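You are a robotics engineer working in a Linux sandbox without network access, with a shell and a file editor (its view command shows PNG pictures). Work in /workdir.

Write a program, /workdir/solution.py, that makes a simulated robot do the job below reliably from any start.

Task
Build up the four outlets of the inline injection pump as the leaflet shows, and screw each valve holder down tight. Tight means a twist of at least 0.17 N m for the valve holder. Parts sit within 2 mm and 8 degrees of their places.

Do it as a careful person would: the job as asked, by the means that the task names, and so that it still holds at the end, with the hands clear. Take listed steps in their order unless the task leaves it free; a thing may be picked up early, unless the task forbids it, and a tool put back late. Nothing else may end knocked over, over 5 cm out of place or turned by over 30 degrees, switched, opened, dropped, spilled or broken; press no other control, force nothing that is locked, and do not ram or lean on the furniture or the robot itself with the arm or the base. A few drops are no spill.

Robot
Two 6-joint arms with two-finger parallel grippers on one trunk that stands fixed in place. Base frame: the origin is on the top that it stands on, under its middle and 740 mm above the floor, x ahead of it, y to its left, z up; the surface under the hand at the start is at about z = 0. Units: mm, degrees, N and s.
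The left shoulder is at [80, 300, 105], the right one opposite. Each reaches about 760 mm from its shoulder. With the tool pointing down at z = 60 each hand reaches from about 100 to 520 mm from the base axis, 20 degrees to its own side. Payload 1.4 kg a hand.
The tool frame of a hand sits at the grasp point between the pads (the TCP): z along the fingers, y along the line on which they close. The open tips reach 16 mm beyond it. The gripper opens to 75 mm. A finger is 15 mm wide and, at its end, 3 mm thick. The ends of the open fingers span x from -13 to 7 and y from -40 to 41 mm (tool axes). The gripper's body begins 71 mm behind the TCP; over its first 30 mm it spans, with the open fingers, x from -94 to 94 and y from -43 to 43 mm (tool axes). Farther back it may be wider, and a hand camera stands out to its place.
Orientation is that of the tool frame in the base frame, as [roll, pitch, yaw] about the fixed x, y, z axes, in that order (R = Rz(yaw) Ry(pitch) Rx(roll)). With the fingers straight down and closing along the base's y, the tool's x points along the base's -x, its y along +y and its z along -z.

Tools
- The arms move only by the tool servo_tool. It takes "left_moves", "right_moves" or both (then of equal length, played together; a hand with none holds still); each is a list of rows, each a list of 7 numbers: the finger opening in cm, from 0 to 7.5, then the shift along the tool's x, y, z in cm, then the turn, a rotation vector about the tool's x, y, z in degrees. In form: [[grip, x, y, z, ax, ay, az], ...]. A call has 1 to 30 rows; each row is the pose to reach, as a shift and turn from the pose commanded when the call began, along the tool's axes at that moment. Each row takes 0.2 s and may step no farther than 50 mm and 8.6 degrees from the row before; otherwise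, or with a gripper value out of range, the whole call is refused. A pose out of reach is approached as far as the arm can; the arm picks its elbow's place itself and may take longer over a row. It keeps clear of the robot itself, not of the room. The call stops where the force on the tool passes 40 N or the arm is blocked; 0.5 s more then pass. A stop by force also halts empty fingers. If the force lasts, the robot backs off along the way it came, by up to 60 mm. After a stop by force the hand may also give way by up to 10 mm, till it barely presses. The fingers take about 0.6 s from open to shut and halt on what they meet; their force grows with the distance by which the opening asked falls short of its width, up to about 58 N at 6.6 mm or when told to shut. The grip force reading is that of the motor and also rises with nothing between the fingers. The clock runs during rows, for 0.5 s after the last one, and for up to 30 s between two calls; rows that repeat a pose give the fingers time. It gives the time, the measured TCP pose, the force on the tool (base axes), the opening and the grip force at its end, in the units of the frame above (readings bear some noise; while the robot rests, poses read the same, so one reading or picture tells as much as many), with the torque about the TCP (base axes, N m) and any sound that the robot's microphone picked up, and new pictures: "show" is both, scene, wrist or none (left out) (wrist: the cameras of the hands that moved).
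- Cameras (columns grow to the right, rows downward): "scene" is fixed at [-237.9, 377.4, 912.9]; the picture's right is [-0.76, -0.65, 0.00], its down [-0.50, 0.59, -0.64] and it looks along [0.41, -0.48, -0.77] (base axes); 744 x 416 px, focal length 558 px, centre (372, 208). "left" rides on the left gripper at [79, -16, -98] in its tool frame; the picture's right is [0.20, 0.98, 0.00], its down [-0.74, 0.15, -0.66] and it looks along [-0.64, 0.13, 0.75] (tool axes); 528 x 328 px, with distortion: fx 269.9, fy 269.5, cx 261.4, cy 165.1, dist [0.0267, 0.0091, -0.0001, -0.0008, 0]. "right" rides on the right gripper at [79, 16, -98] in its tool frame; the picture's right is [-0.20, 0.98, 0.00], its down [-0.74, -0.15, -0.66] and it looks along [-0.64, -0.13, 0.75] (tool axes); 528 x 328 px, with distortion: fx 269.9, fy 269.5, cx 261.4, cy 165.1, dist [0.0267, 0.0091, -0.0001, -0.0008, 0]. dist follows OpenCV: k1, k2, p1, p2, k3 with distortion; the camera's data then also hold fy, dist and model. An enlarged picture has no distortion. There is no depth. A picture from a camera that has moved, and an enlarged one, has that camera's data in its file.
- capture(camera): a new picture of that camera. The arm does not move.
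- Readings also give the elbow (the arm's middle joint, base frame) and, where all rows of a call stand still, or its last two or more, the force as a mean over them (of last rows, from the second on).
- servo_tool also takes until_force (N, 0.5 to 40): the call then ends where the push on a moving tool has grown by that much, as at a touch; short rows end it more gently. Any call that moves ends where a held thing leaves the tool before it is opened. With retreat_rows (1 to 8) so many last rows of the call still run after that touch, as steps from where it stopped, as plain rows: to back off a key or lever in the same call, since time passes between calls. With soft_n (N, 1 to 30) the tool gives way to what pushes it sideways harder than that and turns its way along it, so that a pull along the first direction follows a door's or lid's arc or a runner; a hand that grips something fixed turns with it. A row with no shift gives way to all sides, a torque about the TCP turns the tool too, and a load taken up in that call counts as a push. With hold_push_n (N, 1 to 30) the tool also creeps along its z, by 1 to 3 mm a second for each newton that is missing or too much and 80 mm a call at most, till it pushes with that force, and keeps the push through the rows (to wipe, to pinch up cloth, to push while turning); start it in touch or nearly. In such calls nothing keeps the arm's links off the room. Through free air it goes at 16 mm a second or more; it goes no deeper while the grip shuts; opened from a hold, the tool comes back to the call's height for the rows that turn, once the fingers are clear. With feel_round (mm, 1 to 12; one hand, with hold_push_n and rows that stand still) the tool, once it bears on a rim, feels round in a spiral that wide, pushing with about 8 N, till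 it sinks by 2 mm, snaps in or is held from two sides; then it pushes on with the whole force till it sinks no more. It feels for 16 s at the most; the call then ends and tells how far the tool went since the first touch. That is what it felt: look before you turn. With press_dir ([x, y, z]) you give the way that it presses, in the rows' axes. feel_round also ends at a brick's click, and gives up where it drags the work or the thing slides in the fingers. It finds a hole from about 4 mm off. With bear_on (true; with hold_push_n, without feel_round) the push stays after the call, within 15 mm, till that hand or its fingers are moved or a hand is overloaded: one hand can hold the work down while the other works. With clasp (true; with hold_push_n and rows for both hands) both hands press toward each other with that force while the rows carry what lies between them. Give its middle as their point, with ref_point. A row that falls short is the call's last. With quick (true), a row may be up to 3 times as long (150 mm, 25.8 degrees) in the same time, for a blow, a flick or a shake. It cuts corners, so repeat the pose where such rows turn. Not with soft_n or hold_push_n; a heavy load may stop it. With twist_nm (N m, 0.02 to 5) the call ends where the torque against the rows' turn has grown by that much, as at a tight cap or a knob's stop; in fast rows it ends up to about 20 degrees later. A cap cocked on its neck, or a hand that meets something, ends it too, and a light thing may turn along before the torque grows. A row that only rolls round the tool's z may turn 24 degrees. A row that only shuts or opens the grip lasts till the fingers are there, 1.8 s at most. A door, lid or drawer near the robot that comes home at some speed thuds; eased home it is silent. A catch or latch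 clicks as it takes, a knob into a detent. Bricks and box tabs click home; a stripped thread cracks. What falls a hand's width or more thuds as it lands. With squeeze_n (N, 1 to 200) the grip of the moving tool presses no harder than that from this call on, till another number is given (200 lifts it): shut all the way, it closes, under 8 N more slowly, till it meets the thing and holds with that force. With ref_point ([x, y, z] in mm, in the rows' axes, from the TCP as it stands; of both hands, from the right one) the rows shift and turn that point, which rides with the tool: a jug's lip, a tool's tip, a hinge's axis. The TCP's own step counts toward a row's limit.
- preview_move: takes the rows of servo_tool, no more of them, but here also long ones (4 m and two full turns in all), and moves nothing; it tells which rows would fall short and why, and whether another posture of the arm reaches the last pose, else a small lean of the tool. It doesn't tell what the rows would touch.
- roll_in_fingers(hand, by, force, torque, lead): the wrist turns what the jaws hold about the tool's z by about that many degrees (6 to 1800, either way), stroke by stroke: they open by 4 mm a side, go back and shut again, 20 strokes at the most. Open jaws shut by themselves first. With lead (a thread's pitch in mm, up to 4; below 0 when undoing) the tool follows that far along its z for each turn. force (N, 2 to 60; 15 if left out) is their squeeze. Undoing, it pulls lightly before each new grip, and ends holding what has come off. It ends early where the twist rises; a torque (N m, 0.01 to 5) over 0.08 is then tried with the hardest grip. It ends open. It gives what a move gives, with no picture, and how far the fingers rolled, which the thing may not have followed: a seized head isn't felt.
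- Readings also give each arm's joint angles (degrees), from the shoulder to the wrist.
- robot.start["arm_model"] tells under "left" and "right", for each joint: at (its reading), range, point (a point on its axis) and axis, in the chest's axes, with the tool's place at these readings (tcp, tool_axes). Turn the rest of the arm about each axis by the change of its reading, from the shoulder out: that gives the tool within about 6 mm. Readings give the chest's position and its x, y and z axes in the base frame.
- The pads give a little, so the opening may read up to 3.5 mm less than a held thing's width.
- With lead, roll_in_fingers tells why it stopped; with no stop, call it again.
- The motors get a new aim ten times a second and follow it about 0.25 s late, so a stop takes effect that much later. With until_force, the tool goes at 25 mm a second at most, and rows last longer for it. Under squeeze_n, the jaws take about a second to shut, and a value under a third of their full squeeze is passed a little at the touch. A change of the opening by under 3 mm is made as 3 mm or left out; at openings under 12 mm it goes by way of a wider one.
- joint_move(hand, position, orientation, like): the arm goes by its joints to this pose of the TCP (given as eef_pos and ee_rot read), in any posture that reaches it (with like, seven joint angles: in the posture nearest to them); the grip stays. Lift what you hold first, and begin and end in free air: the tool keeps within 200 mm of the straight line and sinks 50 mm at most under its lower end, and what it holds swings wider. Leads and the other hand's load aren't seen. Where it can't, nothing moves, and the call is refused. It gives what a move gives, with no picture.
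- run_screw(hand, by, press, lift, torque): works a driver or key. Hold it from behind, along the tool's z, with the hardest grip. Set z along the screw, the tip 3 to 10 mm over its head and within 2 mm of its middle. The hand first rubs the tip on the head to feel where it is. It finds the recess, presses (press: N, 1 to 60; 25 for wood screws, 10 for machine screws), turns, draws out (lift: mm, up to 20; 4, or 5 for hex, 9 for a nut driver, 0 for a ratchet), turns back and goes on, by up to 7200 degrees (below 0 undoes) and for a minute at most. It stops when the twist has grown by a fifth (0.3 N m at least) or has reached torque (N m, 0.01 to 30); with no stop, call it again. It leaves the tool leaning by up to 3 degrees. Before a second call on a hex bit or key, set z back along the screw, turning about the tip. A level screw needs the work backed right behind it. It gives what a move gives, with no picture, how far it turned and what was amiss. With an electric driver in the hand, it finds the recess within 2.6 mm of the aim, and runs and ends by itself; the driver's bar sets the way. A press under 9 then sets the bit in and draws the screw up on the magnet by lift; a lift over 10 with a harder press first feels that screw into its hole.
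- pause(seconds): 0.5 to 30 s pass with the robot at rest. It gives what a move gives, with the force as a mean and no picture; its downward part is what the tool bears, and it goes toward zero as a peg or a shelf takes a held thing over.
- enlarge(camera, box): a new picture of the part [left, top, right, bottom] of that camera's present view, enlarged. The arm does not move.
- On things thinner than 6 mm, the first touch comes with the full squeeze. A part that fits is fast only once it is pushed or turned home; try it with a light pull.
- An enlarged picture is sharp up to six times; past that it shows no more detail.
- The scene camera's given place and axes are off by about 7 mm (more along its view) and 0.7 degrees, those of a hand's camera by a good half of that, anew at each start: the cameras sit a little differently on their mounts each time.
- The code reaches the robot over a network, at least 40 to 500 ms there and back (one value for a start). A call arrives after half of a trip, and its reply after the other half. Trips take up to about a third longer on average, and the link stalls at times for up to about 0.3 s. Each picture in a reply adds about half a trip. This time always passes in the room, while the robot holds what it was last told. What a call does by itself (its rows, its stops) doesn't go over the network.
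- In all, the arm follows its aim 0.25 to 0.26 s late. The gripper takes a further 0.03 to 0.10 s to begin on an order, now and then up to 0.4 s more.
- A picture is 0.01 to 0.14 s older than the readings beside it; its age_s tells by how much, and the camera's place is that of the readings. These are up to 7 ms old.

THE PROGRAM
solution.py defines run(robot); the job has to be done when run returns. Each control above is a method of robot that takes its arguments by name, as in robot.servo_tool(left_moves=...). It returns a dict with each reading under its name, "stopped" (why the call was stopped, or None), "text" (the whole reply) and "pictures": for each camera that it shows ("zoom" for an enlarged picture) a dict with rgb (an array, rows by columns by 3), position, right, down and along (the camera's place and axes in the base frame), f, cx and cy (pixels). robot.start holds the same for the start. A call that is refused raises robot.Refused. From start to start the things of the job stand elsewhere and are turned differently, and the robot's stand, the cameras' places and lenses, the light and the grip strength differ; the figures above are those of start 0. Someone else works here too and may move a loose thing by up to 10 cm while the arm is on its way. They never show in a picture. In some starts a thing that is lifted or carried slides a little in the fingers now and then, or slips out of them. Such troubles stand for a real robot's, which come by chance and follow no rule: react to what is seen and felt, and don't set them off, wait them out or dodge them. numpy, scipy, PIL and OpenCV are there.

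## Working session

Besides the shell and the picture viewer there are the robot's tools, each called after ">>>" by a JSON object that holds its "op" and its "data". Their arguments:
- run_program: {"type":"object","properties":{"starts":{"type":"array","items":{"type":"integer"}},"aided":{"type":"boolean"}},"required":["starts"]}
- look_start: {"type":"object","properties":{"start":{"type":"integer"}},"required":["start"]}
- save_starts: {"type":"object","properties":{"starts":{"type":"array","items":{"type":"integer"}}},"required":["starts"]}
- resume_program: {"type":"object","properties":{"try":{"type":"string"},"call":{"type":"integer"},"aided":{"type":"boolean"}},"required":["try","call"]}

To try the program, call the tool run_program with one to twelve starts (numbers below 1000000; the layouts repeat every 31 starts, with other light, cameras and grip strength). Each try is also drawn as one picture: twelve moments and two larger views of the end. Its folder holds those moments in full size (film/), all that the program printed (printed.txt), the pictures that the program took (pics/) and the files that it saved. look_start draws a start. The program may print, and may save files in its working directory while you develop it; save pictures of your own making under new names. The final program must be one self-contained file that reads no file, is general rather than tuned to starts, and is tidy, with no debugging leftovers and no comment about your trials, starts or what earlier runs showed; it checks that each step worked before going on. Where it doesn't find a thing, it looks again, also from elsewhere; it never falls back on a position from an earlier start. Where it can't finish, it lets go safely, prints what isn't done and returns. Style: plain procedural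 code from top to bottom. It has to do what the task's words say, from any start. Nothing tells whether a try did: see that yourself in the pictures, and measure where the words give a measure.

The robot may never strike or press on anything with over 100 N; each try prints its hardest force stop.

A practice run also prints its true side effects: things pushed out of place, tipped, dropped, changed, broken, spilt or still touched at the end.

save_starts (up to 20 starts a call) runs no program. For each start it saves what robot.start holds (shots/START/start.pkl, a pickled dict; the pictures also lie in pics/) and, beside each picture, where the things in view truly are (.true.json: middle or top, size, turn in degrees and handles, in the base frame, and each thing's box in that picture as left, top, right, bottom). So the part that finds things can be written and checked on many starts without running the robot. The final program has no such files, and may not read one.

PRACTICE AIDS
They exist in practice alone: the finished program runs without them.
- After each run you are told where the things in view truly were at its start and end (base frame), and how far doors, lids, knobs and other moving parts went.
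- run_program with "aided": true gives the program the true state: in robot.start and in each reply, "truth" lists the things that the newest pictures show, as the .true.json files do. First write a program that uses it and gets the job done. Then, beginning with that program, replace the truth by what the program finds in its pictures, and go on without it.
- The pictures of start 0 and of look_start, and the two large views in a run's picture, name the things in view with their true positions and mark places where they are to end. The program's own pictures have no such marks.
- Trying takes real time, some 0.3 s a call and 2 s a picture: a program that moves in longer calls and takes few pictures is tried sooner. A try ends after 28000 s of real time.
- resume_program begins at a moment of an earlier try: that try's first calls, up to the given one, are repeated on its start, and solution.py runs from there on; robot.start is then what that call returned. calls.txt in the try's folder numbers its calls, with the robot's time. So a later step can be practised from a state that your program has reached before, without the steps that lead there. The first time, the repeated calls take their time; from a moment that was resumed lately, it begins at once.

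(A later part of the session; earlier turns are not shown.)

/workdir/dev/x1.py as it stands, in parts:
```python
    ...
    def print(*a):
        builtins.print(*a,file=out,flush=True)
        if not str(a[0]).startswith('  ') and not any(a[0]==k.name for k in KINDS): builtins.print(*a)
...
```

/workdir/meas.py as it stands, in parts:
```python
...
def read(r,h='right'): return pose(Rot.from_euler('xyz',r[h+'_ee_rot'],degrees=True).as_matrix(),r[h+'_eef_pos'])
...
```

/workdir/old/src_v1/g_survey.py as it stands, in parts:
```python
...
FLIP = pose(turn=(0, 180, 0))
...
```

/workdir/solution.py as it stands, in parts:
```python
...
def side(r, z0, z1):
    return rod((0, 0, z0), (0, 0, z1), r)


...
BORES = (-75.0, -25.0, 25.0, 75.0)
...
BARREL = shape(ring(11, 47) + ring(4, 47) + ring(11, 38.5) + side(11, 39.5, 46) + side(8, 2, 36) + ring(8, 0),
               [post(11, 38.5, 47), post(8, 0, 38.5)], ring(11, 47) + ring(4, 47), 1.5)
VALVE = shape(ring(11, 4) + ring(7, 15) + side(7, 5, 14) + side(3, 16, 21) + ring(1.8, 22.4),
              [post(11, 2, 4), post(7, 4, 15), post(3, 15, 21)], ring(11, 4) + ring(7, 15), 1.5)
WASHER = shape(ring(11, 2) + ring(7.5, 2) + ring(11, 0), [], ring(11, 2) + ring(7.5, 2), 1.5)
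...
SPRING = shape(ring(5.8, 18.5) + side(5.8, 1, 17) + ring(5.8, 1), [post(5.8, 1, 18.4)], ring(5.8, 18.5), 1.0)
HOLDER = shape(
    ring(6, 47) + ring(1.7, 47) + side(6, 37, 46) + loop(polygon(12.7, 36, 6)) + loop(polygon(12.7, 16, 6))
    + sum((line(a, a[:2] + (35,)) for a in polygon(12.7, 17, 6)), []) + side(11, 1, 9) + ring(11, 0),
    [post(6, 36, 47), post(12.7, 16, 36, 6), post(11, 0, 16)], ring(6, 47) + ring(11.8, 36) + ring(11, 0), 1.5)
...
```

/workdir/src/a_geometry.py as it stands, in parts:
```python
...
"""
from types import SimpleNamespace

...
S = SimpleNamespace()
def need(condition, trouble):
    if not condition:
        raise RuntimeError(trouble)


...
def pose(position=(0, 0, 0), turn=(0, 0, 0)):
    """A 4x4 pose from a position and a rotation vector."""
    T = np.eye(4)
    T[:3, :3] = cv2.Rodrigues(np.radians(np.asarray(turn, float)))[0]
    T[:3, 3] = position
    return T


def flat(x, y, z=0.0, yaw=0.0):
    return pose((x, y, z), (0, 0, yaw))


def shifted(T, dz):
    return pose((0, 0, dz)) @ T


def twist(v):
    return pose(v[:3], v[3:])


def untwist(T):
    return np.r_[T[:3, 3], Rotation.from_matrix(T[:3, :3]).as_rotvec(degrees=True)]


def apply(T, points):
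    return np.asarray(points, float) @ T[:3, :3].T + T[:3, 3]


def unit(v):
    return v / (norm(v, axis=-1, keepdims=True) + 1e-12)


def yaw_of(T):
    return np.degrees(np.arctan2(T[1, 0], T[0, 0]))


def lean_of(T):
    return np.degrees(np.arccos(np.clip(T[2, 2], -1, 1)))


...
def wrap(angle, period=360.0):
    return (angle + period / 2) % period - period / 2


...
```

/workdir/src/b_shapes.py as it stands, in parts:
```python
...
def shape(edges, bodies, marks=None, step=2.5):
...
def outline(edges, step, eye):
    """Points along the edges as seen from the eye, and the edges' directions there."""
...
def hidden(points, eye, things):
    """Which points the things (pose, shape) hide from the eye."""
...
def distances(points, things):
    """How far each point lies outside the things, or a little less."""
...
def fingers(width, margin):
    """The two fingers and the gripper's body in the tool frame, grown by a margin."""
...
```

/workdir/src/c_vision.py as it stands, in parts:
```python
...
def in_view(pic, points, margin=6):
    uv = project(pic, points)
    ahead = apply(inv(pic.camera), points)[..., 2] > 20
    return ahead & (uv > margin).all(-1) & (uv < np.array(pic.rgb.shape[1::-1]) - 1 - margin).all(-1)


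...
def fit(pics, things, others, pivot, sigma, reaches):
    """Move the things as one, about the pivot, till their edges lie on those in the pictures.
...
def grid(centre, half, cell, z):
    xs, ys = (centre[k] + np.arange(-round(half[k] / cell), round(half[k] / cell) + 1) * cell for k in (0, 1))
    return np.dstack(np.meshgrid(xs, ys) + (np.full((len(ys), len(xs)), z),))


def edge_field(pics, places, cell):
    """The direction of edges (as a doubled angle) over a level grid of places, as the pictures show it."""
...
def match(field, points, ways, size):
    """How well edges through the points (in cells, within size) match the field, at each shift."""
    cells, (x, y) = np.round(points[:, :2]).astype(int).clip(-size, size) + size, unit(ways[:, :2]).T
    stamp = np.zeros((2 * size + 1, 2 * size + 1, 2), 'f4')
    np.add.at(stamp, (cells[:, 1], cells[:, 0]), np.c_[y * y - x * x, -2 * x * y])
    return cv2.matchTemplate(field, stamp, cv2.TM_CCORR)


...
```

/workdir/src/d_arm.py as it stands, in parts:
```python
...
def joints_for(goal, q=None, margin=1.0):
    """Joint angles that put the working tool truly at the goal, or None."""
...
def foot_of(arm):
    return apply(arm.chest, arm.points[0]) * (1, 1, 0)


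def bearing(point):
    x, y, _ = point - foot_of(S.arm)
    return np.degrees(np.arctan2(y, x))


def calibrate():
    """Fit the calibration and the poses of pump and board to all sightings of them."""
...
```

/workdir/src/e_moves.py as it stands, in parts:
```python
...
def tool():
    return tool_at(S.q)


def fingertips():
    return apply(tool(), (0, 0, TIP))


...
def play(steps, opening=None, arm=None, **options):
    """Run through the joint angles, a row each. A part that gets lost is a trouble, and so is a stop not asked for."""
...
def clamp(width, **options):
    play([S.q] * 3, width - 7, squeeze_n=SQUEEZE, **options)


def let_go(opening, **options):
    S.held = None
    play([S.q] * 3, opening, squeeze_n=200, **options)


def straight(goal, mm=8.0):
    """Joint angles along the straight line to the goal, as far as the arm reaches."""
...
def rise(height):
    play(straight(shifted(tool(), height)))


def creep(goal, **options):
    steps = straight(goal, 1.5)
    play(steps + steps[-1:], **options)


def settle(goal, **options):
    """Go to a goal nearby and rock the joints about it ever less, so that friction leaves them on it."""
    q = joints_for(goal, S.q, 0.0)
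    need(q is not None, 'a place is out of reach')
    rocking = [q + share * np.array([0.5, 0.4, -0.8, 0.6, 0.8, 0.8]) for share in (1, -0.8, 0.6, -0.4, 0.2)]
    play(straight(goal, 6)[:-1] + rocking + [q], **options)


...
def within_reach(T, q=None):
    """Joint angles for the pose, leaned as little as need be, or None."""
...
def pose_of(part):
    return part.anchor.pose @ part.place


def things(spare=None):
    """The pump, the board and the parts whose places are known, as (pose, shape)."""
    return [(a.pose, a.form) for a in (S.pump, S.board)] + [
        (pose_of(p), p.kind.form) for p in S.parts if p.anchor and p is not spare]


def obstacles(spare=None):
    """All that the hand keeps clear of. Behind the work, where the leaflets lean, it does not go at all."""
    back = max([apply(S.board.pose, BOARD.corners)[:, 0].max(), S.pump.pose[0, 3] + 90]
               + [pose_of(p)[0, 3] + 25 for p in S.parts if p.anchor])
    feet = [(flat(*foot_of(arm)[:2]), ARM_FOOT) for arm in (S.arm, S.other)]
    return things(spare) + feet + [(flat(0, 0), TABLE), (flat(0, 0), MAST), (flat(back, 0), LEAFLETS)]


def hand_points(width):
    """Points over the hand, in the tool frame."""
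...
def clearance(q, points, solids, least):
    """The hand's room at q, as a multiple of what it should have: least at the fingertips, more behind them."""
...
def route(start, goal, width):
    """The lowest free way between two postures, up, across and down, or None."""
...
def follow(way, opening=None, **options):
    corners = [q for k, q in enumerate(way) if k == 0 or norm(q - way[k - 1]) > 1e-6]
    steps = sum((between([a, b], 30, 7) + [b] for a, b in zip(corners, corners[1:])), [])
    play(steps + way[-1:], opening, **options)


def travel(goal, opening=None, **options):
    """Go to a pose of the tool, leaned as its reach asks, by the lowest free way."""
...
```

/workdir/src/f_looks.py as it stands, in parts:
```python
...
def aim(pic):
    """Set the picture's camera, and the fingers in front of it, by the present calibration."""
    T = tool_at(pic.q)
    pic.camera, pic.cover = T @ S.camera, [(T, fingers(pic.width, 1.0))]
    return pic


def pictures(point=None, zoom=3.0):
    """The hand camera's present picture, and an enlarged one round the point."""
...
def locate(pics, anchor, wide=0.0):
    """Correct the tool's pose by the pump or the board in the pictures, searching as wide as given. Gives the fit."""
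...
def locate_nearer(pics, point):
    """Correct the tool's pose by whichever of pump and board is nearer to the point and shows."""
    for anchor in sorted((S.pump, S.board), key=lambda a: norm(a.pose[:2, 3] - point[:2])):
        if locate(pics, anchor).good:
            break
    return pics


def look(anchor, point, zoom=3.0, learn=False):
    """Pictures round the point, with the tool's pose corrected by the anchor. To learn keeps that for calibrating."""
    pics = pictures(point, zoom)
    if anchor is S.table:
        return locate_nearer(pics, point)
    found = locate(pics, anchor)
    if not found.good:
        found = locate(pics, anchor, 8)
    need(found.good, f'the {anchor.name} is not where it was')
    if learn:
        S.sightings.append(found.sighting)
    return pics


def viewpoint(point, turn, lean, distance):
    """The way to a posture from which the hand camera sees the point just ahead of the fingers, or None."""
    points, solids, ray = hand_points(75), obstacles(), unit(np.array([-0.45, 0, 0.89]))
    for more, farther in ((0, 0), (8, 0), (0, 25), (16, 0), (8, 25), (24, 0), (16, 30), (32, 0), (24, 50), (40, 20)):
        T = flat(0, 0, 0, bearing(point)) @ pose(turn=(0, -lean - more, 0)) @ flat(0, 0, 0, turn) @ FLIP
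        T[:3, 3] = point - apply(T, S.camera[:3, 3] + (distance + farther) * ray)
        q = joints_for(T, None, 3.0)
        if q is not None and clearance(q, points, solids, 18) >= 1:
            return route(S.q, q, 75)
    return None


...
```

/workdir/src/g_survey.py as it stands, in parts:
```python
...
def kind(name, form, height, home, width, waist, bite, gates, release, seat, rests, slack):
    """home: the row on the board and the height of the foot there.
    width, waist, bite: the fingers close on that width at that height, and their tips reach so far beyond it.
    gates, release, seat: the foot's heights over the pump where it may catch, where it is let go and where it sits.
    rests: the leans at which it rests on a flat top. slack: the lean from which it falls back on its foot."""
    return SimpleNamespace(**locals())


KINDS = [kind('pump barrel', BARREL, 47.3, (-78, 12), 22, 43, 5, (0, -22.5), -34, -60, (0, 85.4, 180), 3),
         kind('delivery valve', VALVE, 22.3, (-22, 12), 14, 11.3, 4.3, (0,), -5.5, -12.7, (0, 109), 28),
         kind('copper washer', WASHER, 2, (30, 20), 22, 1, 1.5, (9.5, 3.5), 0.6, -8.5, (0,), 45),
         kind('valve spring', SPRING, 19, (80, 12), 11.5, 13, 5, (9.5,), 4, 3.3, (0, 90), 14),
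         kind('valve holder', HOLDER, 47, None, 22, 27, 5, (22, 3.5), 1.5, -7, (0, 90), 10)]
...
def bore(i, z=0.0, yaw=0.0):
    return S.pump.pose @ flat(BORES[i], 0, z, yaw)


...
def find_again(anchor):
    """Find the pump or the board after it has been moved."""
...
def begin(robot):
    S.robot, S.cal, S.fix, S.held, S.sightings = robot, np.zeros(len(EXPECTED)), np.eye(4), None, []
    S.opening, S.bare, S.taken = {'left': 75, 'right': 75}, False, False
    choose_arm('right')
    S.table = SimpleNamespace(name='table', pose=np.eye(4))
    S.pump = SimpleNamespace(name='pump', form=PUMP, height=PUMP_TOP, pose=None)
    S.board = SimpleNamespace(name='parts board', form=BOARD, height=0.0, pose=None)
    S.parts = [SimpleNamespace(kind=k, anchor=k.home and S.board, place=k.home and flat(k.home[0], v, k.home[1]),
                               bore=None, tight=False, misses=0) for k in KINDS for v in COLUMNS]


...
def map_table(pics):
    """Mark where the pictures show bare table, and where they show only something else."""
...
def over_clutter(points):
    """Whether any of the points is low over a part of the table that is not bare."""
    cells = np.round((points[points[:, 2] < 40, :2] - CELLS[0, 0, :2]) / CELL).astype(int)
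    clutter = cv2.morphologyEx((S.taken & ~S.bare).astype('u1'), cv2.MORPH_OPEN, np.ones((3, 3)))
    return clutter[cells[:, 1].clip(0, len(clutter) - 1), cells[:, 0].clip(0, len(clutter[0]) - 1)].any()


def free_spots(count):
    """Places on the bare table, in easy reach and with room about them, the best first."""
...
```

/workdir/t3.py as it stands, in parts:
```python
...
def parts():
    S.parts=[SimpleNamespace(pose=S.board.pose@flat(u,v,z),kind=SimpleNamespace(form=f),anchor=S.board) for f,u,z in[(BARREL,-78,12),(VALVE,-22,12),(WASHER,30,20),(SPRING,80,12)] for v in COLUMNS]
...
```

```bash
cd /workdir && python3 - <<'E'
f=open('/workdir/src/f_looks.py').read()
f=f.replace('''    need(found.good, f'the {anchor.name} is not where it was')
''','''    if not found.good:
        S.moved = anchor
        raise RuntimeError(f'the {anchor.name} is not where it was')
''')
i=f.index('def viewpoint(')
f=f[:i]+'''def viewpoint(point, turn, lean, distance, ahead):
    """The way to where the hand camera sees the point so many degrees ahead of straight along the fingers, or None."""
    points, solids = hand_points(75), obstacles()
    for more, farther in ((0, 0), (8, 0), (0, 25), (16, 0), (8, 25), (24, 0), (16, 30), (32, 0), (24, 50), (40, 20)):
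        T = flat(0, 0, 0, bearing(point)) @ pose(turn=(0, -lean - more, 0)) @ flat(0, 0, 0, turn) @ FLIP
        ray = apply(pose(turn=(0, -ahead, 0)), (0, 0, distance + farther))
        T[:3, 3] = point - apply(T, S.camera[:3, 3] + ray)
        q = joints_for(T, None, 3.0)
        if q is not None and clearance(q, points, solids, 15) >= 1:
            return route(S.q, q, 75)
    return None


def views_of(point, ways, count=4, zoom=None, ahead=27):
    """The pictures of the point from those of the ways (turn, lean, distance) that the arm can take, up to count."""
    views = []
    for turn, lean, distance in ways:
        S.fix = np.eye(4)
        way = viewpoint(point, turn, lean, distance, ahead) if len(views) < count else None
        if way:
            follow(way, None if S.held else 75, show='wrist')
            views.append(pictures(point, zoom) if zoom else pictures())
    return views


def register(views, point):
    """Set the cameras of several views as well as the pump or the board in them allows."""
    for pics in views:
        S.fix = np.eye(4)
        locate_nearer([aim(pic) for pic in pics], point)
    S.fix = np.eye(4)
    return views


def middle_of(k, T):
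    return apply(T, (0, 0, k.height / 2))


def refit(pics, part, T, sigma, reaches):
    """Fit a part that is not held, starting from pose T. The motions are along level axes through its middle."""
    found = fit(pics, [(T, part.kind.form)], things(part), pose(middle_of(part.kind, T)), sigma, reaches)
    found.pose = found.motion @ T
    return found


def check_hold(pics):
    """See whether the held part has slid or turned in the fingers, and go by that from now on."""
    k, T = S.held.kind, tool() @ inv(S.hold)

    def fit_from(slide, sigma):
        start = T @ pose((0, 0, k.waist)) @ twist(slide) @ pose((0, 0, -k.waist))
        found = fit(pics, [(start, k.form)], things(), start @ pose((0, 0, k.waist)), sigma, (2, 1.5, 1, 0.6, 0.4))
        found.pose = found.motion @ start
        return found

    best = fit_from(np.zeros(6), (0.6, 0.3, 0.6, 0.5, 1.5, 2))
    if best.score < 0.5:
        slides = [(x, 0, z, 0, pivot, 0) for x in (-3, 0, 3) for z in (-5, -2.5, 0, 2.5) for pivot in (-12, 0, 12)]
        other = max((fit_from(slide, (2, 0.3, 2, 1, 6, 8)) for slide in slides), key=lambda found: found.score)
        best = other if other.score > best.score + 0.1 else best
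    change = untwist(inv(T) @ best.pose)
    if best.score > 0.4 and (norm(change[:3]) > 1.2 or norm(change[3:5]) > 3):
        S.hold = inv(best.pose) @ tool()


'''
open('/workdir/src/f_looks.py','w').write(f)
g=open('/workdir/src/g_survey.py').read()
g=g.replace("S.opening, S.bare, S.taken = {'left': 75, 'right': 75}, False, False","S.opening, S.bare, S.taken, S.moved = {'left': 75, 'right': 75}, False, False, None")
open('/workdir/src/g_survey.py','w').write(g)
E
rm src/h_pick.py
cat > src/h_plan.py <<'E'
# ---------------------------------------------------------------- planning grips
# A hold is the tool's pose in the frame of the part between the fingers. The fingers close along the part's y and may
# be tilted about that line: for reach, or to take up a part that lies.

TILTS = [0] + [s * tilt for tilt in (4, 8, 12, 16, 20, 25, 30, 36, 42, 48, 55, 63, 72, 85, 100, 115, 130, 150)
               for s in (1, -1)]
NO_WAY = (np.inf, None)


def cheapest(options):
    return min(options, key=lambda option: option[0], default=NO_WAY)


def hold_of(k, tilt, share=1.0):
    """The hold at a tilt and with a share of the full bite, and the width there. From the side, a valve is taken by
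    its flange."""
    waist, width = (2.2, 22) if k.form is VALVE and abs(tilt) > 30 else (k.waist, k.width)
    return pose((0, 0, waist), (0, -tilt, 0)) @ FLIP @ pose((-0.4, 0, share * k.bite - TIP)), width


def cost_of(T, rises, points, solids):
    """How awkward the tool's pose and the rises above it are; infinite if out of reach or without room."""
    if T[2, 2] > -0.4 or abs(wrap(bearing(T[:3, 3]) - yaw_of(T) + 180)) > 135:
        return np.inf
    if distances(apply(shifted(T, rises[0]), points[::3]), solids).min() < 0:
        return np.inf
    q, room = None, 2.5
    for height in rises:
        q = joints_for(shifted(T, height), q, 3.0)
        room = 0 if q is None else min(room, clearance(q, points, solids, 0.8))
        if room < 0.55:
            return np.inf
    return 10 / room ** 2 + (q[5] / 100) ** 2


def grips(k, P, solids, most_tilt=180):
    """The ways to take a part at pose P, the straightest first: cost, turn of the part's frame, hold and width."""
    lean = lean_of(P)
    yaws = np.arange(0, 360, 60.0 if k.form is HOLDER and lean < 30 else 10.0)
    turns = [flat(0, 0, 0, yaw + np.degrees(np.arctan2(P[2, 1], P[2, 0])) * (lean >= 30)) for yaw in yaws]
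    if k.form in (SPRING, WASHER) and lean > 60:
        turns += [pose((0, 0, k.height)) @ FLIP @ turn for turn in turns]
    turns = [turn for turn in turns if abs((P @ turn)[2, 1]) < 0.55]
    for tilt in [tilt for tilt in TILTS if abs(tilt) <= most_tilt]:
        for share in (1.0, 0.6, 0.25):
            hold, width = hold_of(k, tilt, share)
            points = hand_points(width + (11 if k.form is HOLDER else 8))
            cost, turn = cheapest((cost_of(P @ turn @ hold, (1, 15, 36)[:2 + (k.form is BARREL)], points, solids)
                                   + 30 * (P @ turn)[2, 1] ** 2, turn) for turn in turns)
            if cost < np.inf:
                yield cost + abs(tilt) / 3 + 8 * (1 - share), turn, hold, width
                break


def lowest_finger(hold):
    points = apply(hold, hand_points(22))
    return points[norm(points[:, :2], axis=1) < 32, 2].min()


def release_height(k, hold):
    return max(k.release, 0.4 - lowest_finger(hold))


def swing(i, hold, solids):
    """The longest row of yaws, falling, through which the hand can turn a holder in bore i."""
    points, rows = hand_points(33), [[]]
    for yaw in bearing(bore(i)[:3, 3]) - yaw_of(S.pump.pose) + np.arange(130, -131, -10):
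        if cost_of(bore(i, 0, yaw) @ hold, (-6, 3), points, solids) < np.inf:
            rows[-1].append(yaw)
        else:
            rows.append([])
    return max(rows, key=len)


def into_bore(k, hold, i, solids):
    """The cost and the best yaw for setting a part that is held so into bore i."""
    release, points = release_height(k, hold), hand_points(k.width + 8)
    if release > k.gates[-1] - 1.5:
        return NO_WAY
    if k.form is HOLDER:
        yaws = swing(i, hold, solids)
        likings = [(yaw, max(0, 120 - yaw + yaws[-1]) / 10) for yaw in yaws[:-6]]
    else:
        likings = [(yaw, (wrap(yaw - 90) / 60) ** 2) for yaw in range(0, 360, 10)]
    return cheapest((cost_of(bore(i, 0, yaw) @ hold, (release + 1.2, k.gates[0] + 7), points, solids) + liking, yaw)
                    for yaw, liking in likings)


def places_aside(k, hold, leans, solids):
    """The poses on the bare table at which a part that is held so can be set down at one of the leans."""
    points, spots = hand_points(32), free_spots(8)
    for lean in np.copysign(leans, hold[0, 2]):
        for place in spots:
            poses = [pose(place) @ resting(k, lean, heading) for heading in range(0, 360, 15)]
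            costs = [cost_of(P @ hold, (1.5, 25), points, solids) for P in poses]
            for n in np.argsort(costs):
                if costs[n] < np.inf and not over_clutter(apply(poses[n] @ hold, points)):
                    yield poses[n]


def place_to_stand(k, hold, solids):
    return next(places_aside(k, hold, (0, k.slack / 2, k.slack), solids), None)


def place_to_lie(k, hold, solids):
    """A place to lay the part down from which it can be taken up so as to stand it."""
    for P, _ in zip(places_aside(k, hold, k.rests[1:2], solids), range(30)):
        for _, _, next_hold, _ in grips(k, P, solids, 50 + k.slack):
            if place_to_stand(k, next_hold, solids) is not None:
                return P
    return None


def plan(part, i):
    """How to grip the part so that it goes into bore i, or else so that it can be set down to be gripped anew."""
    k, solids, best, options = part.kind, obstacles(part), NO_WAY, []
    for cost, *grip in grips(k, pose_of(part), solids):
        tilt = lean_of(grip[1] @ FLIP)
        if best[0] < 5 + tilt / 3:
            break
        options.append((cost, grip))
        if tilt < 60:
            best = cheapest([best, (cost + into_bore(k, grip[1], i, solids)[0], grip)])
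    if best[0] < np.inf:
        return best[1]
    for place_for in (place_to_stand, place_to_lie):
        for _, grip in sorted(options, key=lambda option: option[0])[:6]:
            if place_for(k, grip[1], solids) is not None:
                return grip
    return None


E
cat > src/i_handle.py <<'E'
# ---------------------------------------------------------------- taking and setting down

def put(part, T):
    """Note the part's pose. On the board it goes with the board."""
    u, v, _ = apply(inv(S.board.pose), middle_of(part.kind, T))
    part.anchor, part.bore = S.board if abs(u) < 100 and abs(v) < 95 else S.table, None
    part.place = inv(part.anchor.pose) @ T


def watch(part, reaches, learn=False, shift=np.eye(4)):
    """Look at a part that is about to be taken, and note just where it is."""
    pics = look(part.anchor, middle_of(part.kind, pose_of(part)), 2.6, learn)
    height = 0.7 if part.anchor is S.table else 0.05
    found = refit(pics, part, shift @ pose_of(part), (1.5, 1.5, height, 0.2, 0.2, 4), reaches)
    part.place = inv(part.anchor.pose) @ found.pose
    return found.score > 0.33


def take(part, turn, hold, width):
    """Line the open fingers up with the part by eye, close them and lift it."""
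    k, fine = part.kind, (2, 1.5, 1, 0.6, 0.4)
    over = max(apply(pose_of(part), k.form.corners)[:, 2].max() + 10, 70) - apply(pose_of(part) @ turn @ hold, (0, 0, TIP))[2]
    travel(shifted(pose_of(part) @ turn @ hold, over), width + (11 if k.form is HOLDER else 8), show='wrist')
    there = watch(part, (4, 3) + fine, learn=True)
    if there:
        play(straight(shifted(pose_of(part) @ turn @ hold, 5)))
    for _ in range(4):
        if there:
            settle(pose_of(part) @ turn @ hold, show='wrist')
            there = watch(part, fine)
        error = untwist(inv(pose_of(part) @ turn @ hold) @ tool())
        if norm(error[:2]) < 0.9 and abs(error[2]) < min(0.8, k.bite / 4):
            break
    if not there:
        part.anchor = None
        raise RuntimeError(f'a {k.name} is not where it was')
    need(norm(error[:3]) < 3, f'the fingers did not get round a {k.name}')
    clamp(width, show='wrist')
    need(-3.5 < S.width - width < 4, f'the fingers did not close on a {k.name}')
    off_centre = apply(inv(tool()) @ pose_of(part) @ turn, (0, 0, k.waist))[1]
    watch(part, fine, shift=pose(-off_centre * tool()[:3, 1]))
    S.hold = inv(pose_of(part) @ turn) @ tool()
    S.held, part.anchor, part.misses = part, None, 0
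    rise(36 if k.form is BARREL else 15)


def carry(goal):
    """Take the held part to the goal: low as far as a free spot on the way, so as not to go high over other parts."""
    S.fix = np.eye(4)
    here, there = tool()[:3, 3], goal[:3, 3]
    detour, place = cheapest((norm((p - here)[:2]) + norm((p - there)[:2]) - norm((there - here)[:2]), p)
                             for p in free_spots(14))
    end, way = within_reach(goal), None
    if end is not None and detour < 200 and floor_under(here[None])[0] > 0:
        turned_with_arm = flat(*place[:2], here[2], bearing(place) - bearing(here)) @ pose(-here) @ tool()
        via = within_reach(turned_with_arm)
        low = None if via is None else route(S.q, via, S.width)
        high = low and route(low[2], end, S.width)
        way = high and low[:2] + high
    if way:
        follow(way, show='wrist')
    else:
        travel(goal, show='wrist')


def set_aside():
    """Set the held part down on the bare table, standing if that can be done, and see how it has come to rest."""
    part, solids = S.held, obstacles()
    k, P = part.kind, place_to_stand(part.kind, S.hold, solids)
    if P is None:
        P = place_to_lie(k, S.hold, solids)
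    need(P is not None, f'there is no place to set a {k.name} down')
    travel(shifted(P @ S.hold, 15), show='wrist')
    check_hold(look(S.table, middle_of(k, P) + (0, 0, 15), 2.3))
    creep(P @ S.hold)
    let_go(S.width + 10)
    rise(k.height + 10)
    need(examine(part, P), f'a {k.name} that was set down is not there')


# ---------------------------------------------------------------- into the bore

PECKS = [(0, 0), (0, 0)] + [(r * np.cos(a), 0.7 * r * np.sin(a)) for r in (1.1, 2.3)
                            for a in np.radians((0, 180, 60, 240, 120, 300))]


def foot_in_bore(i):
    """Look at the held part over bore i. Gives where its foot is, from the middle of the mouth."""
    check_hold(look(S.pump, apply(tool(), (0, 0, TIP + 4)), 2.4))
    return (inv(bore(i)) @ tool() @ inv(S.hold))[:3, 3]


def lower(i, yaw):
    """Lower the held part into bore i. Where it catches it is drawn back and tried a little to the side."""
    k, part = S.held.kind, S.held
    part.misses += 1
    carry(bore(i, k.gates[0] + 7, yaw) @ S.hold)
    check_hold(look(S.pump, apply(tool(), (0, 0, TIP + 4)), 2.4, learn=True))
    for gate in k.gates:
        for x, y in PECKS:
            aim_at = bore(i, 0, yaw) @ pose((x, y, 0))
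            for _ in range(2):
                settle(shifted(aim_at, gate + 2.5) @ S.hold, show='wrist')
                if norm(foot_in_bore(i)[:2] - apply(inv(bore(i)), aim_at[:3, 3])[:2]) < 0.8:
                    break
            depth = max(gate - 3.5, release_height(k, S.hold))
            creep(shifted(aim_at, depth) @ S.hold, show='wrist')
            if foot_in_bore(i)[2] < depth + 1.5:
                break
            rise(3)
        else:
            raise RuntimeError(f'a {k.name} does not go into bore {i + 1}')
    if depth > release_height(k, S.hold) + 0.5:
        creep(shifted(aim_at, release_height(k, S.hold)) @ S.hold)


def seat(part, i):
    part.anchor, part.bore, part.place = S.pump, i, flat(BORES[i], 0, part.kind.seat)


def sits(part, i):
    """Look into bore i. Tells whether the part sits in it as it should."""
    turn = wrap(yaw_of(tool()) + 180 - bearing(bore(i)[:3, 3]))
    for pics in views_of(bore(i)[:3, 3], [(turn, 0, 150), (0, 0, 150), (60, 0, 150), (-60, 0, 150)], 1, 4, 18):
        if locate(pics, S.pump).good:
            found = refit(pics, part, bore(i, part.kind.seat), (0.5, 0.5, 2, 1, 1, 0.01), (3, 2, 1, 0.6, 0.4))
            return found.score > 0.55 and abs(found.x[2]) < 2
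    return False


def tap(i, yaw, hold):
    """Press a valve or a washer that has caught in the mouth down with the fingertips, one each side of the valve."""
    touch = bore(i, -lowest_finger(hold), yaw) @ hold
    travel(shifted(touch, 24), 17.5, show='wrist')
    look(S.pump, bore(i)[:3, 3])
    settle(shifted(touch, 18), show='wrist')
    look(S.pump, bore(i)[:3, 3])
    creep(shifted(touch, -1.5))
    rise(25)


def fit_part(i, yaw):
    """Set the held part into bore i and see that it sits."""
    part, k = S.held, S.held.kind
    lower(i, yaw)
    if k.form is HOLDER:
        return start_thread(i, yaw)
    let_go(k.width + 7)
    seat(part, i)
    rise(k.height - k.waist + 15)
    calibrate()
    for again in (k.form in (VALVE, WASHER), k.form in (VALVE, WASHER), False):
        if sits(part, i):
            return
        if again:
            tap(i, yaw, S.hold)
    part.anchor = part.bore = None
    raise RuntimeError(f'a {k.name} does not sit in bore {i + 1}')


# ---------------------------------------------------------------- screwing

PITCH, THREAD_START = 1.5, -0.9


def arc(i, hold, start, end):
    """Joint angles that take the hand about bore i from one (height, yaw) of the holder to another."""
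    steps = [S.q]
    for z, yaw in np.linspace(start, end, int(abs(end[1] - start[1]) / 7) + 2)[1:]:
        steps.append(joints_for(bore(i, z, yaw) @ hold, steps[-1], 0.0))
        need(steps[-1] is not None, 'a turn is out of reach')
    return steps[1:]


def turn_holder(i, hold, z, angle, **options):
    """Turn the gripped holder clockwise by the angle, following its thread. Gives its height and yaw after that."""
    start = yaw_of(inv(bore(i)) @ tool() @ inv(hold))
    play(arc(i, hold, (z, start), (z - PITCH * angle / 360, start - angle)), **options)
    end = start - angle + wrap(yaw_of(inv(bore(i)) @ tool() @ inv(hold)) - start + angle)
    return z - PITCH * (start - end) / 360, end


def start_thread(i, yaw):
    """Set the held holder on its thread and give it a first turn before letting go."""
    part = S.held
    creep(bore(i, THREAD_START - 0.5, yaw) @ S.hold)
    z, end = turn_holder(i, S.hold, THREAD_START - 0.5, min(120, yaw - swing(i, S.hold, obstacles())[-1]), twist_nm=0.3)
    let_go(33)
    seat(part, i)
    part.place = flat(BORES[i], 0, z + 0.5, end)


def watch_holder(part, learn=False):
    """Look at a holder in its bore. Gives its height and the yaw of its flats."""
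    pics = look(S.pump, middle_of(part.kind, pose_of(part)), 2.3, learn)
    found = max((refit(pics, part, pose_of(part) @ flat(0, 0, 0, yaw), (0.2, 0.2, 1, 0.2, 0.2, 6), (2, 1.5, 1, 0.6, 0.4))
                 for yaw in (0, 20, 40)), key=lambda found: found.score)
    if found.score < 0.35:
        part.anchor = part.bore = None
        raise RuntimeError('a valve holder is not in its bore')
    seen = inv(S.pump.pose) @ found.pose
    part.place = flat(BORES[part.bore], 0, seen[2, 3], yaw_of(seen))
    return seen[2, 3], yaw_of(seen)


def twist_felt():
    return S.reply[S.arm.hand + '_moment'][2]


def screw(part):
    """Screw a holder down stroke by stroke, and then in small steps till its twist is well over what is asked."""
    i, k, solids = part.bore, part.kind, obstacles(part)
    holds = [hold_of(k, tilt)[0] for tilt in (0, 4, 8, 12, 16, 20, 25)]
    _, hold, yaws = cheapest((n - min(len(yaws), 19), hold, yaws)
                             for n, hold in enumerate(holds) for yaws in [swing(i, hold, solids)])
    need(len(yaws) > 8, f'the hand cannot turn a holder in bore {i + 1}')
    z, flats = part.place[2, 3], yaw_of(part.place)
    now = inv(bore(i, z)) @ tool() @ inv(hold)
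    if norm(apply(now, (0, 0, k.waist)) - (0, 0, k.waist)) > 8 or S.width < 30:
        travel(bore(i, z + 32, yaws[0] - (yaws[0] - flats) % 60) @ hold, 33, show='wrist')
        z, flats = watch_holder(part)
        now = flat(0, 0, 0, yaws[0] - (yaws[0] - flats) % 60)
    play(straight(bore(i, z, yaw_of(now)) @ hold))
    for _ in range(30):
        start = yaws[0] - (yaws[0] - flats) % 60
        now = yaws[0] - 130 + wrap(yaw_of(inv(bore(i)) @ tool() @ inv(hold)) - yaws[0] + 130)
        play(arc(i, hold, (z, now), (z, start)))
        settle(bore(i, z, start) @ hold, show='wrist')
        z, flats = watch_holder(part, learn=True)
        start += wrap(flats - start, 60)
        play(straight(bore(i, z, start) @ hold))
        clamp(k.width)
        idle = twist_felt()
        z, flats = turn_holder(i, hold, z, min(180, start - yaws[-1]), twist_nm=0.3)
        while S.reply['stopped'] or twist_felt() - idle > 0.12:
            flats = flats + 360 * round((start - 90 - flats) / 360)
            part.tight = z < k.seat + 1.5 and twist_felt() - idle > 0.34
            if part.tight or flats < yaws[-1] or S.width > k.width + 1:
                break
            z, flats = turn_holder(i, hold, z, 5)
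        let_go(33)
        part.place = flat(BORES[i], 0, z, flats)
        if part.tight:
            rise(35)
            return calibrate()
    raise RuntimeError(f'the valve holder in bore {i + 1} does not get tight')


E
cat > src/j_search.py <<'E'
# ---------------------------------------------------------------- searching for parts

TILE = 48.0
ANY_LEAN = tuple(range(0, 181, 20))


def resting(k, lean, heading):
    """The pose of a part that leans so, with its middle over the origin and its lowest point at height 0."""
    T = flat(0, 0, 0, heading) @ pose(turn=(0, lean, 0)) @ pose((0, 0, -k.height / 2))
    return shifted(T, -apply(T, k.form.corners)[:, 2].min())


def floor_under(points):
    """The height of the top that lies under each point."""
    heights = np.zeros(len(points))
    for anchor in (S.pump, S.board):
        p = apply(inv(anchor.pose), points)
        for planes in anchor.form.solids:
            walls, top = planes[np.abs(planes[:, 2]) < 0.1], planes[planes[:, 2].argmax()]
            inside = (p @ walls[:, :3].T + walls[:, 3]).max(1) < 0
            heights = np.maximum(heights, inside * (anchor.pose[2, 3] - top[3]))
    return heights


@functools.cache
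def view_from(n, angle):
    """What shows of the n-th kind of part to an eye in its x-z plane, at an angle to its axis."""
    form = KINDS[n].form
    eye = form.middle + apply(pose(turn=(0, angle, 0)), (0, 0, 220))
    points, ways = outline(form.edges, 1.5, eye)
    shown = ~hidden(points, eye, [(np.eye(4), form)])
    return points[shown], ways[shown]


def matches(pics, part, lean, tile):
    """For each top in the tile, the score and the pose at which a part with that lean matches the pictures best."""
    k, cell, size, found = part.kind, 1.5, int(part.kind.form.radius * 1.1) + 4, []
    n = [other is k for other in KINDS].index(True)
    headings = range(0, 360, 15 if 30 < lean < 150 else 45) if 0 < lean < 180 else [0]
    poses = [resting(k, lean, heading) for heading in headings]
    places = grid(tile, (TILE / 2, TILE / 2), cell, 0)
    floor = floor_under(places.reshape(-1, 3)).reshape(places.shape[:2])
    for z in np.unique(floor):
        middle = np.r_[tile[:2], z] + middle_of(k, poses[0])
        total, count = np.zeros((len(poses), *floor.shape), 'f4'), 0.7
        for pic in pics:
            eye, coarse = pic.camera[:3, 3], places[::4, ::4].reshape(-1, 3) + (0, 0, middle[2])
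            seen = in_view(pic, coarse, 10) & (norm(coarse - eye, axis=1) < 1.9 * (eye[2] - z))
            seen[seen] = ~hidden(coarse[seen], eye, things(part) + pic.cover)
            if not seen.any():
                continue
            seen = cv2.resize(seen.reshape(9, 9).astype('f4'), floor.shape)
            field = edge_field([pic], grid(tile, np.full(2, TILE / 2 + size * cell), cell, middle[2]), cell)
            count = count + seen
            for m, T in enumerate(poses if np.abs(field).max() > 0.25 else []):
                T = pose((*tile[:2], z)) @ T
                x, y, up = apply(inv(T), eye) - k.form.middle
                points, ways = view_from(n, round(np.degrees(np.arctan2(np.hypot(x, y), up)) / 8) * 8)
                T = T @ flat(0, 0, 0, np.degrees(np.arctan2(y, x)))
                a, b = (apply(T, p) - eye for p in (points, points + 0.1 * ways))
                a, b = (eye + p * (middle[2] - eye[2]) / p[:, 2:] for p in (a, b))
                total[m] += seen * cv2.dilate(match(field, (a - middle) / cell, b - a, size), np.ones((2, 2))) / len(a)
        scores = total / count * (cv2.dilate((floor == z).astype('u1'), np.ones((9, 9))) * (floor <= z))
        m, i, j = np.unravel_index(scores.argmax(), scores.shape)
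        found.append((scores[m, i, j], pose(places[i, j] + (0, 0, z)) @ poses[m]))
    return found


def fit_loose(pics, part, T):
    """Fit a part that may stand, lie or lean. If it is near a way of resting on the top under it, it is taken so."""
    k, reaches = part.kind, (3, 2, 2, 1.5, 1, 1, 0.7)
    spins = (0, 20, 40) if k.form is HOLDER else (0,)
    free = max((refit(pics, part, T @ flat(0, 0, 0, spin), (3, 3, 2, 10, 10, 10), reaches) for spin in spins),
               key=lambda found: found.score)
    if k.form in (SPRING, WASHER) and lean_of(free.pose) > 90:
        free.pose = free.pose @ pose((0, 0, k.height)) @ FLIP
    lean, middle = lean_of(free.pose), middle_of(k, free.pose)
    rest = min(k.rests, key=lambda angle: abs(angle - lean))
    T = pose(middle, unit(np.cross((0, 0, 1), free.pose[:3, 2])) * (rest - lean)) @ pose(-middle) @ free.pose
    corners = apply(T, k.form.corners)
    gap = corners[:, 2].min() - floor_under(corners[corners[:, 2] < corners[:, 2].min() + 1]).max()
    if abs(rest - lean) < 12 and abs(gap) < 5:
        rested = refit(pics, part, shifted(T, -gap), (3, 3, 0.1, 0.1, 0.1, 10), reaches)
        if rested.score > free.score - 0.08:
            return rested
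    if distances(apply(free.pose, k.form.corners), obstacles(part)[:-1]).min() > 4:
        free.score -= 0.15
    return free


def examine(part, guess):
    """Look closely, from two sides, for the part near the guess. Notes its pose and tells whether it is there."""
    k, middle = part.kind, middle_of(part.kind, guess)
    ways = [(turn, 0, 165) for turn in (-50, 50, 0, -100, 100)] + [(0, -15, 200), (0, 0, 220)]
    views = register(views_of(middle, ways, 2, 2.6, 20), middle)
    pics = [view[1] for view in views]
    starts = sorted(sum((matches(pics, part, lean, middle) for lean in k.rests + ANY_LEAN[1:]), []), key=lambda m: -m[0])
    best = max((fit_loose(pics, part, T) for T in [guess] + [T for _, T in starts[:6]]), key=lambda found: found.score)
    singly = [refit([pic], part, best.pose, (1, 1, 1, 0.1, 0.1, 0.1), (1, 0.7, 0.4)) for pic in pics]
    there = sum(found.score * found.count for found in singly) > 0.45 * (sum(found.count for found in singly) + 10)
    if there:
        put(part, best.pose)
    return there


def missing():
    return [p for p in S.parts if not p.anchor and p is not S.held]


def search(pics, centre, wide):
    """Look for the missing parts in the pictures, round the centre, and examine what is likeliest."""
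    tiles = [tile for tile in grid(centre, (3 * TILE, 3 * TILE), TILE, 0).reshape(-1, 3)
             if norm(tile[:2] - centre[:2]) < 3.3 * TILE and norm(tile - foot_of(S.arm)) < 520]
    for k in KINDS:
        sought = [p for p in missing() if p.kind is k]
        if not sought:
            continue
        found = [m for tile in tiles for lean in (ANY_LEAN[1:-1] if wide else k.rests)
                 for m in matches(pics, sought[0], lean, tile)]
        starts = [T for _, T in sorted(found, key=lambda m: -m[0])[:6 + 3 * len(sought)]]
        fits = sorted((fit_loose(pics, sought[0], T) for T in starts), key=lambda found: -found.score)
        for found in fits:
            middle = middle_of(k, found.pose)
            known = [middle_of(p.kind, pose_of(p)) for p in S.parts if p.anchor] + S.examined
            if sought and found.score > 0.25 and min(norm(middle - other) for other in known) > 10:
                if found.score > 0.5 and lean_of(found.pose) < 1:
                    put(sought.pop(), found.pose)
                elif examine(sought[-1], found.pose):
                    sought.pop()
                else:
                    S.examined.append(middle)


def take_stock(point):
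    """Check the parts round the point, and search for the missing ones there and farther and farther afield."""
    foot, S.examined, rounds = foot_of(S.arm), [], []
    others = [foot + apply(flat(0, 0, 0, heading), (r, 0, 0)) for r, step in ((170, 70), (340, 35))
              for heading in range(-105, 106, step)]
    for centre in [point * (1, 1, 0)] + sorted(others, key=lambda p: norm((p - point)[:2])):
        ways = [(turn, 0, 250) for turn in (-75, 75, 0)] + [(0, -20, 230), (-110, 0, 230), (110, 0, 230)]
        pics = [view[0] for view in register(views_of(centre + (0, 0, 10), ways, 3), centre)]
        for p in [p for p in S.parts if p.anchor and (p.bore is None or p.kind.form is SPRING)] if not rounds else []:
            found = refit(pics, p, pose_of(p), (1, 1, 0.5, 0.1, 0.1, 0.1), (2, 1.5, 1))
            if found.count > 60 and found.score < 0.25:
                p.anchor = p.bore = None
        rounds.append(pics)
        map_table(pics)
        for wide in (False, True):
            search(sum(rounds, []), centre, wide)
        if not missing():
            break


E
cat > src/m_main.py <<'E'
# ---------------------------------------------------------------- the job

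def advance():
    """Do the next piece of the job: all four of a kind before the next kind, the far bore first. False when done."""
    for p in S.parts:
        if p.kind.form is HOLDER and p.bore is not None and not p.tight:
            screw(p)
            return True
    stage, _, i = min((sum(p.bore == i for p in S.parts), -norm(bore(i)[:2, 3] - S.board.pose[:2, 3]), i)
                      for i in range(4))
    if stage == len(KINDS):
        return False
    k = KINDS[stage]
    if not S.held:
        S.fix = np.eye(4)
        free = [p for p in S.parts if p.kind is k and p.anchor and p.bore is None]
        need(free, f'no {k.name} is to be found')
        part = min(free, key=lambda p: norm(pose_of(p)[:3, 3] - foot_of(S.arm)))
        grip = plan(part, i)
        need(grip, f'a {k.name} lies where the fingers cannot get at it')
        take(part, *grip)
    cost, yaw = into_bore(k, S.hold, i, obstacles())
    if cost < np.inf and S.held.misses < 2:
        fit_part(i, yaw)
    else:
        set_aside()
    return True


def recover(point):
    """After a trouble at the point: draw the hand out and up, and see anew where things are."""
    if not S.held and S.opening[S.arm.hand] < 75:
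        let_go(S.width + 8)
    rise(max(15, floor_under(point[None])[0] + (55 if S.held else 30) - fingertips()[2]))
    if S.moved:
        anchor, S.moved = S.moved, None
        find_again(anchor)
    if not S.held:
        take_stock(point)


def build():
    """Work on till the job is done or too much has gone wrong."""
    trouble_at, troubles = None, 0
    for _ in range(120):
        try:
            if trouble_at is not None:
                recover(trouble_at)
                trouble_at = None
            if not advance():
                return
        except (RuntimeError, S.robot.Refused) as trouble:
            print(f'Trouble: {trouble}.')
            trouble_at, troubles = fingertips(), troubles + 1
            need(troubles < 20, 'too much has gone wrong')


def withdraw():
    """Set down what is held, and take the hand clear of the work."""
    if S.held:
        set_aside()
    travel(pose(foot_of(S.arm) + (210, 0, 215)) @ FLIP, 75)


def run(robot):
    begin(robot)
    for steps in ((survey, lambda: take_stock(apply(S.pump.pose, (0, -110, 0))), build), (withdraw,)):
        try:
            for step in steps:
                step()
        except (RuntimeError, robot.Refused) as trouble:
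            print(f'Stopped: {trouble}.')
    for i in range(4):
        lacking = [k.name for k in KINDS[sum(p.bore == i for p in S.parts):]]
        if lacking:
            print(f'Not done: outlet {i + 1} lacks its {", ".join(lacking)}.')
        elif not any(p.tight for p in S.parts if p.bore == i):
            print(f'Not done: the valve holder of outlet {i + 1} is not tight.')
E
sed -i 's/^from types import SimpleNamespace/import functools\nfrom types import SimpleNamespace/' src/a_geometry.py
grep -n "in (SPRING\|in (VALVE" src/*.py
```

```text
src/h_plan.py:41:    if k.form in (SPRING, WASHER) and lean > 60:
src/i_handle.py:152:    for again in (k.form in (VALVE, WASHER), k.form in (VALVE, WASHER), False):
src/j_search.py:75:    if k.form in (SPRING, WASHER) and lean_of(free.pose) > 90:
```

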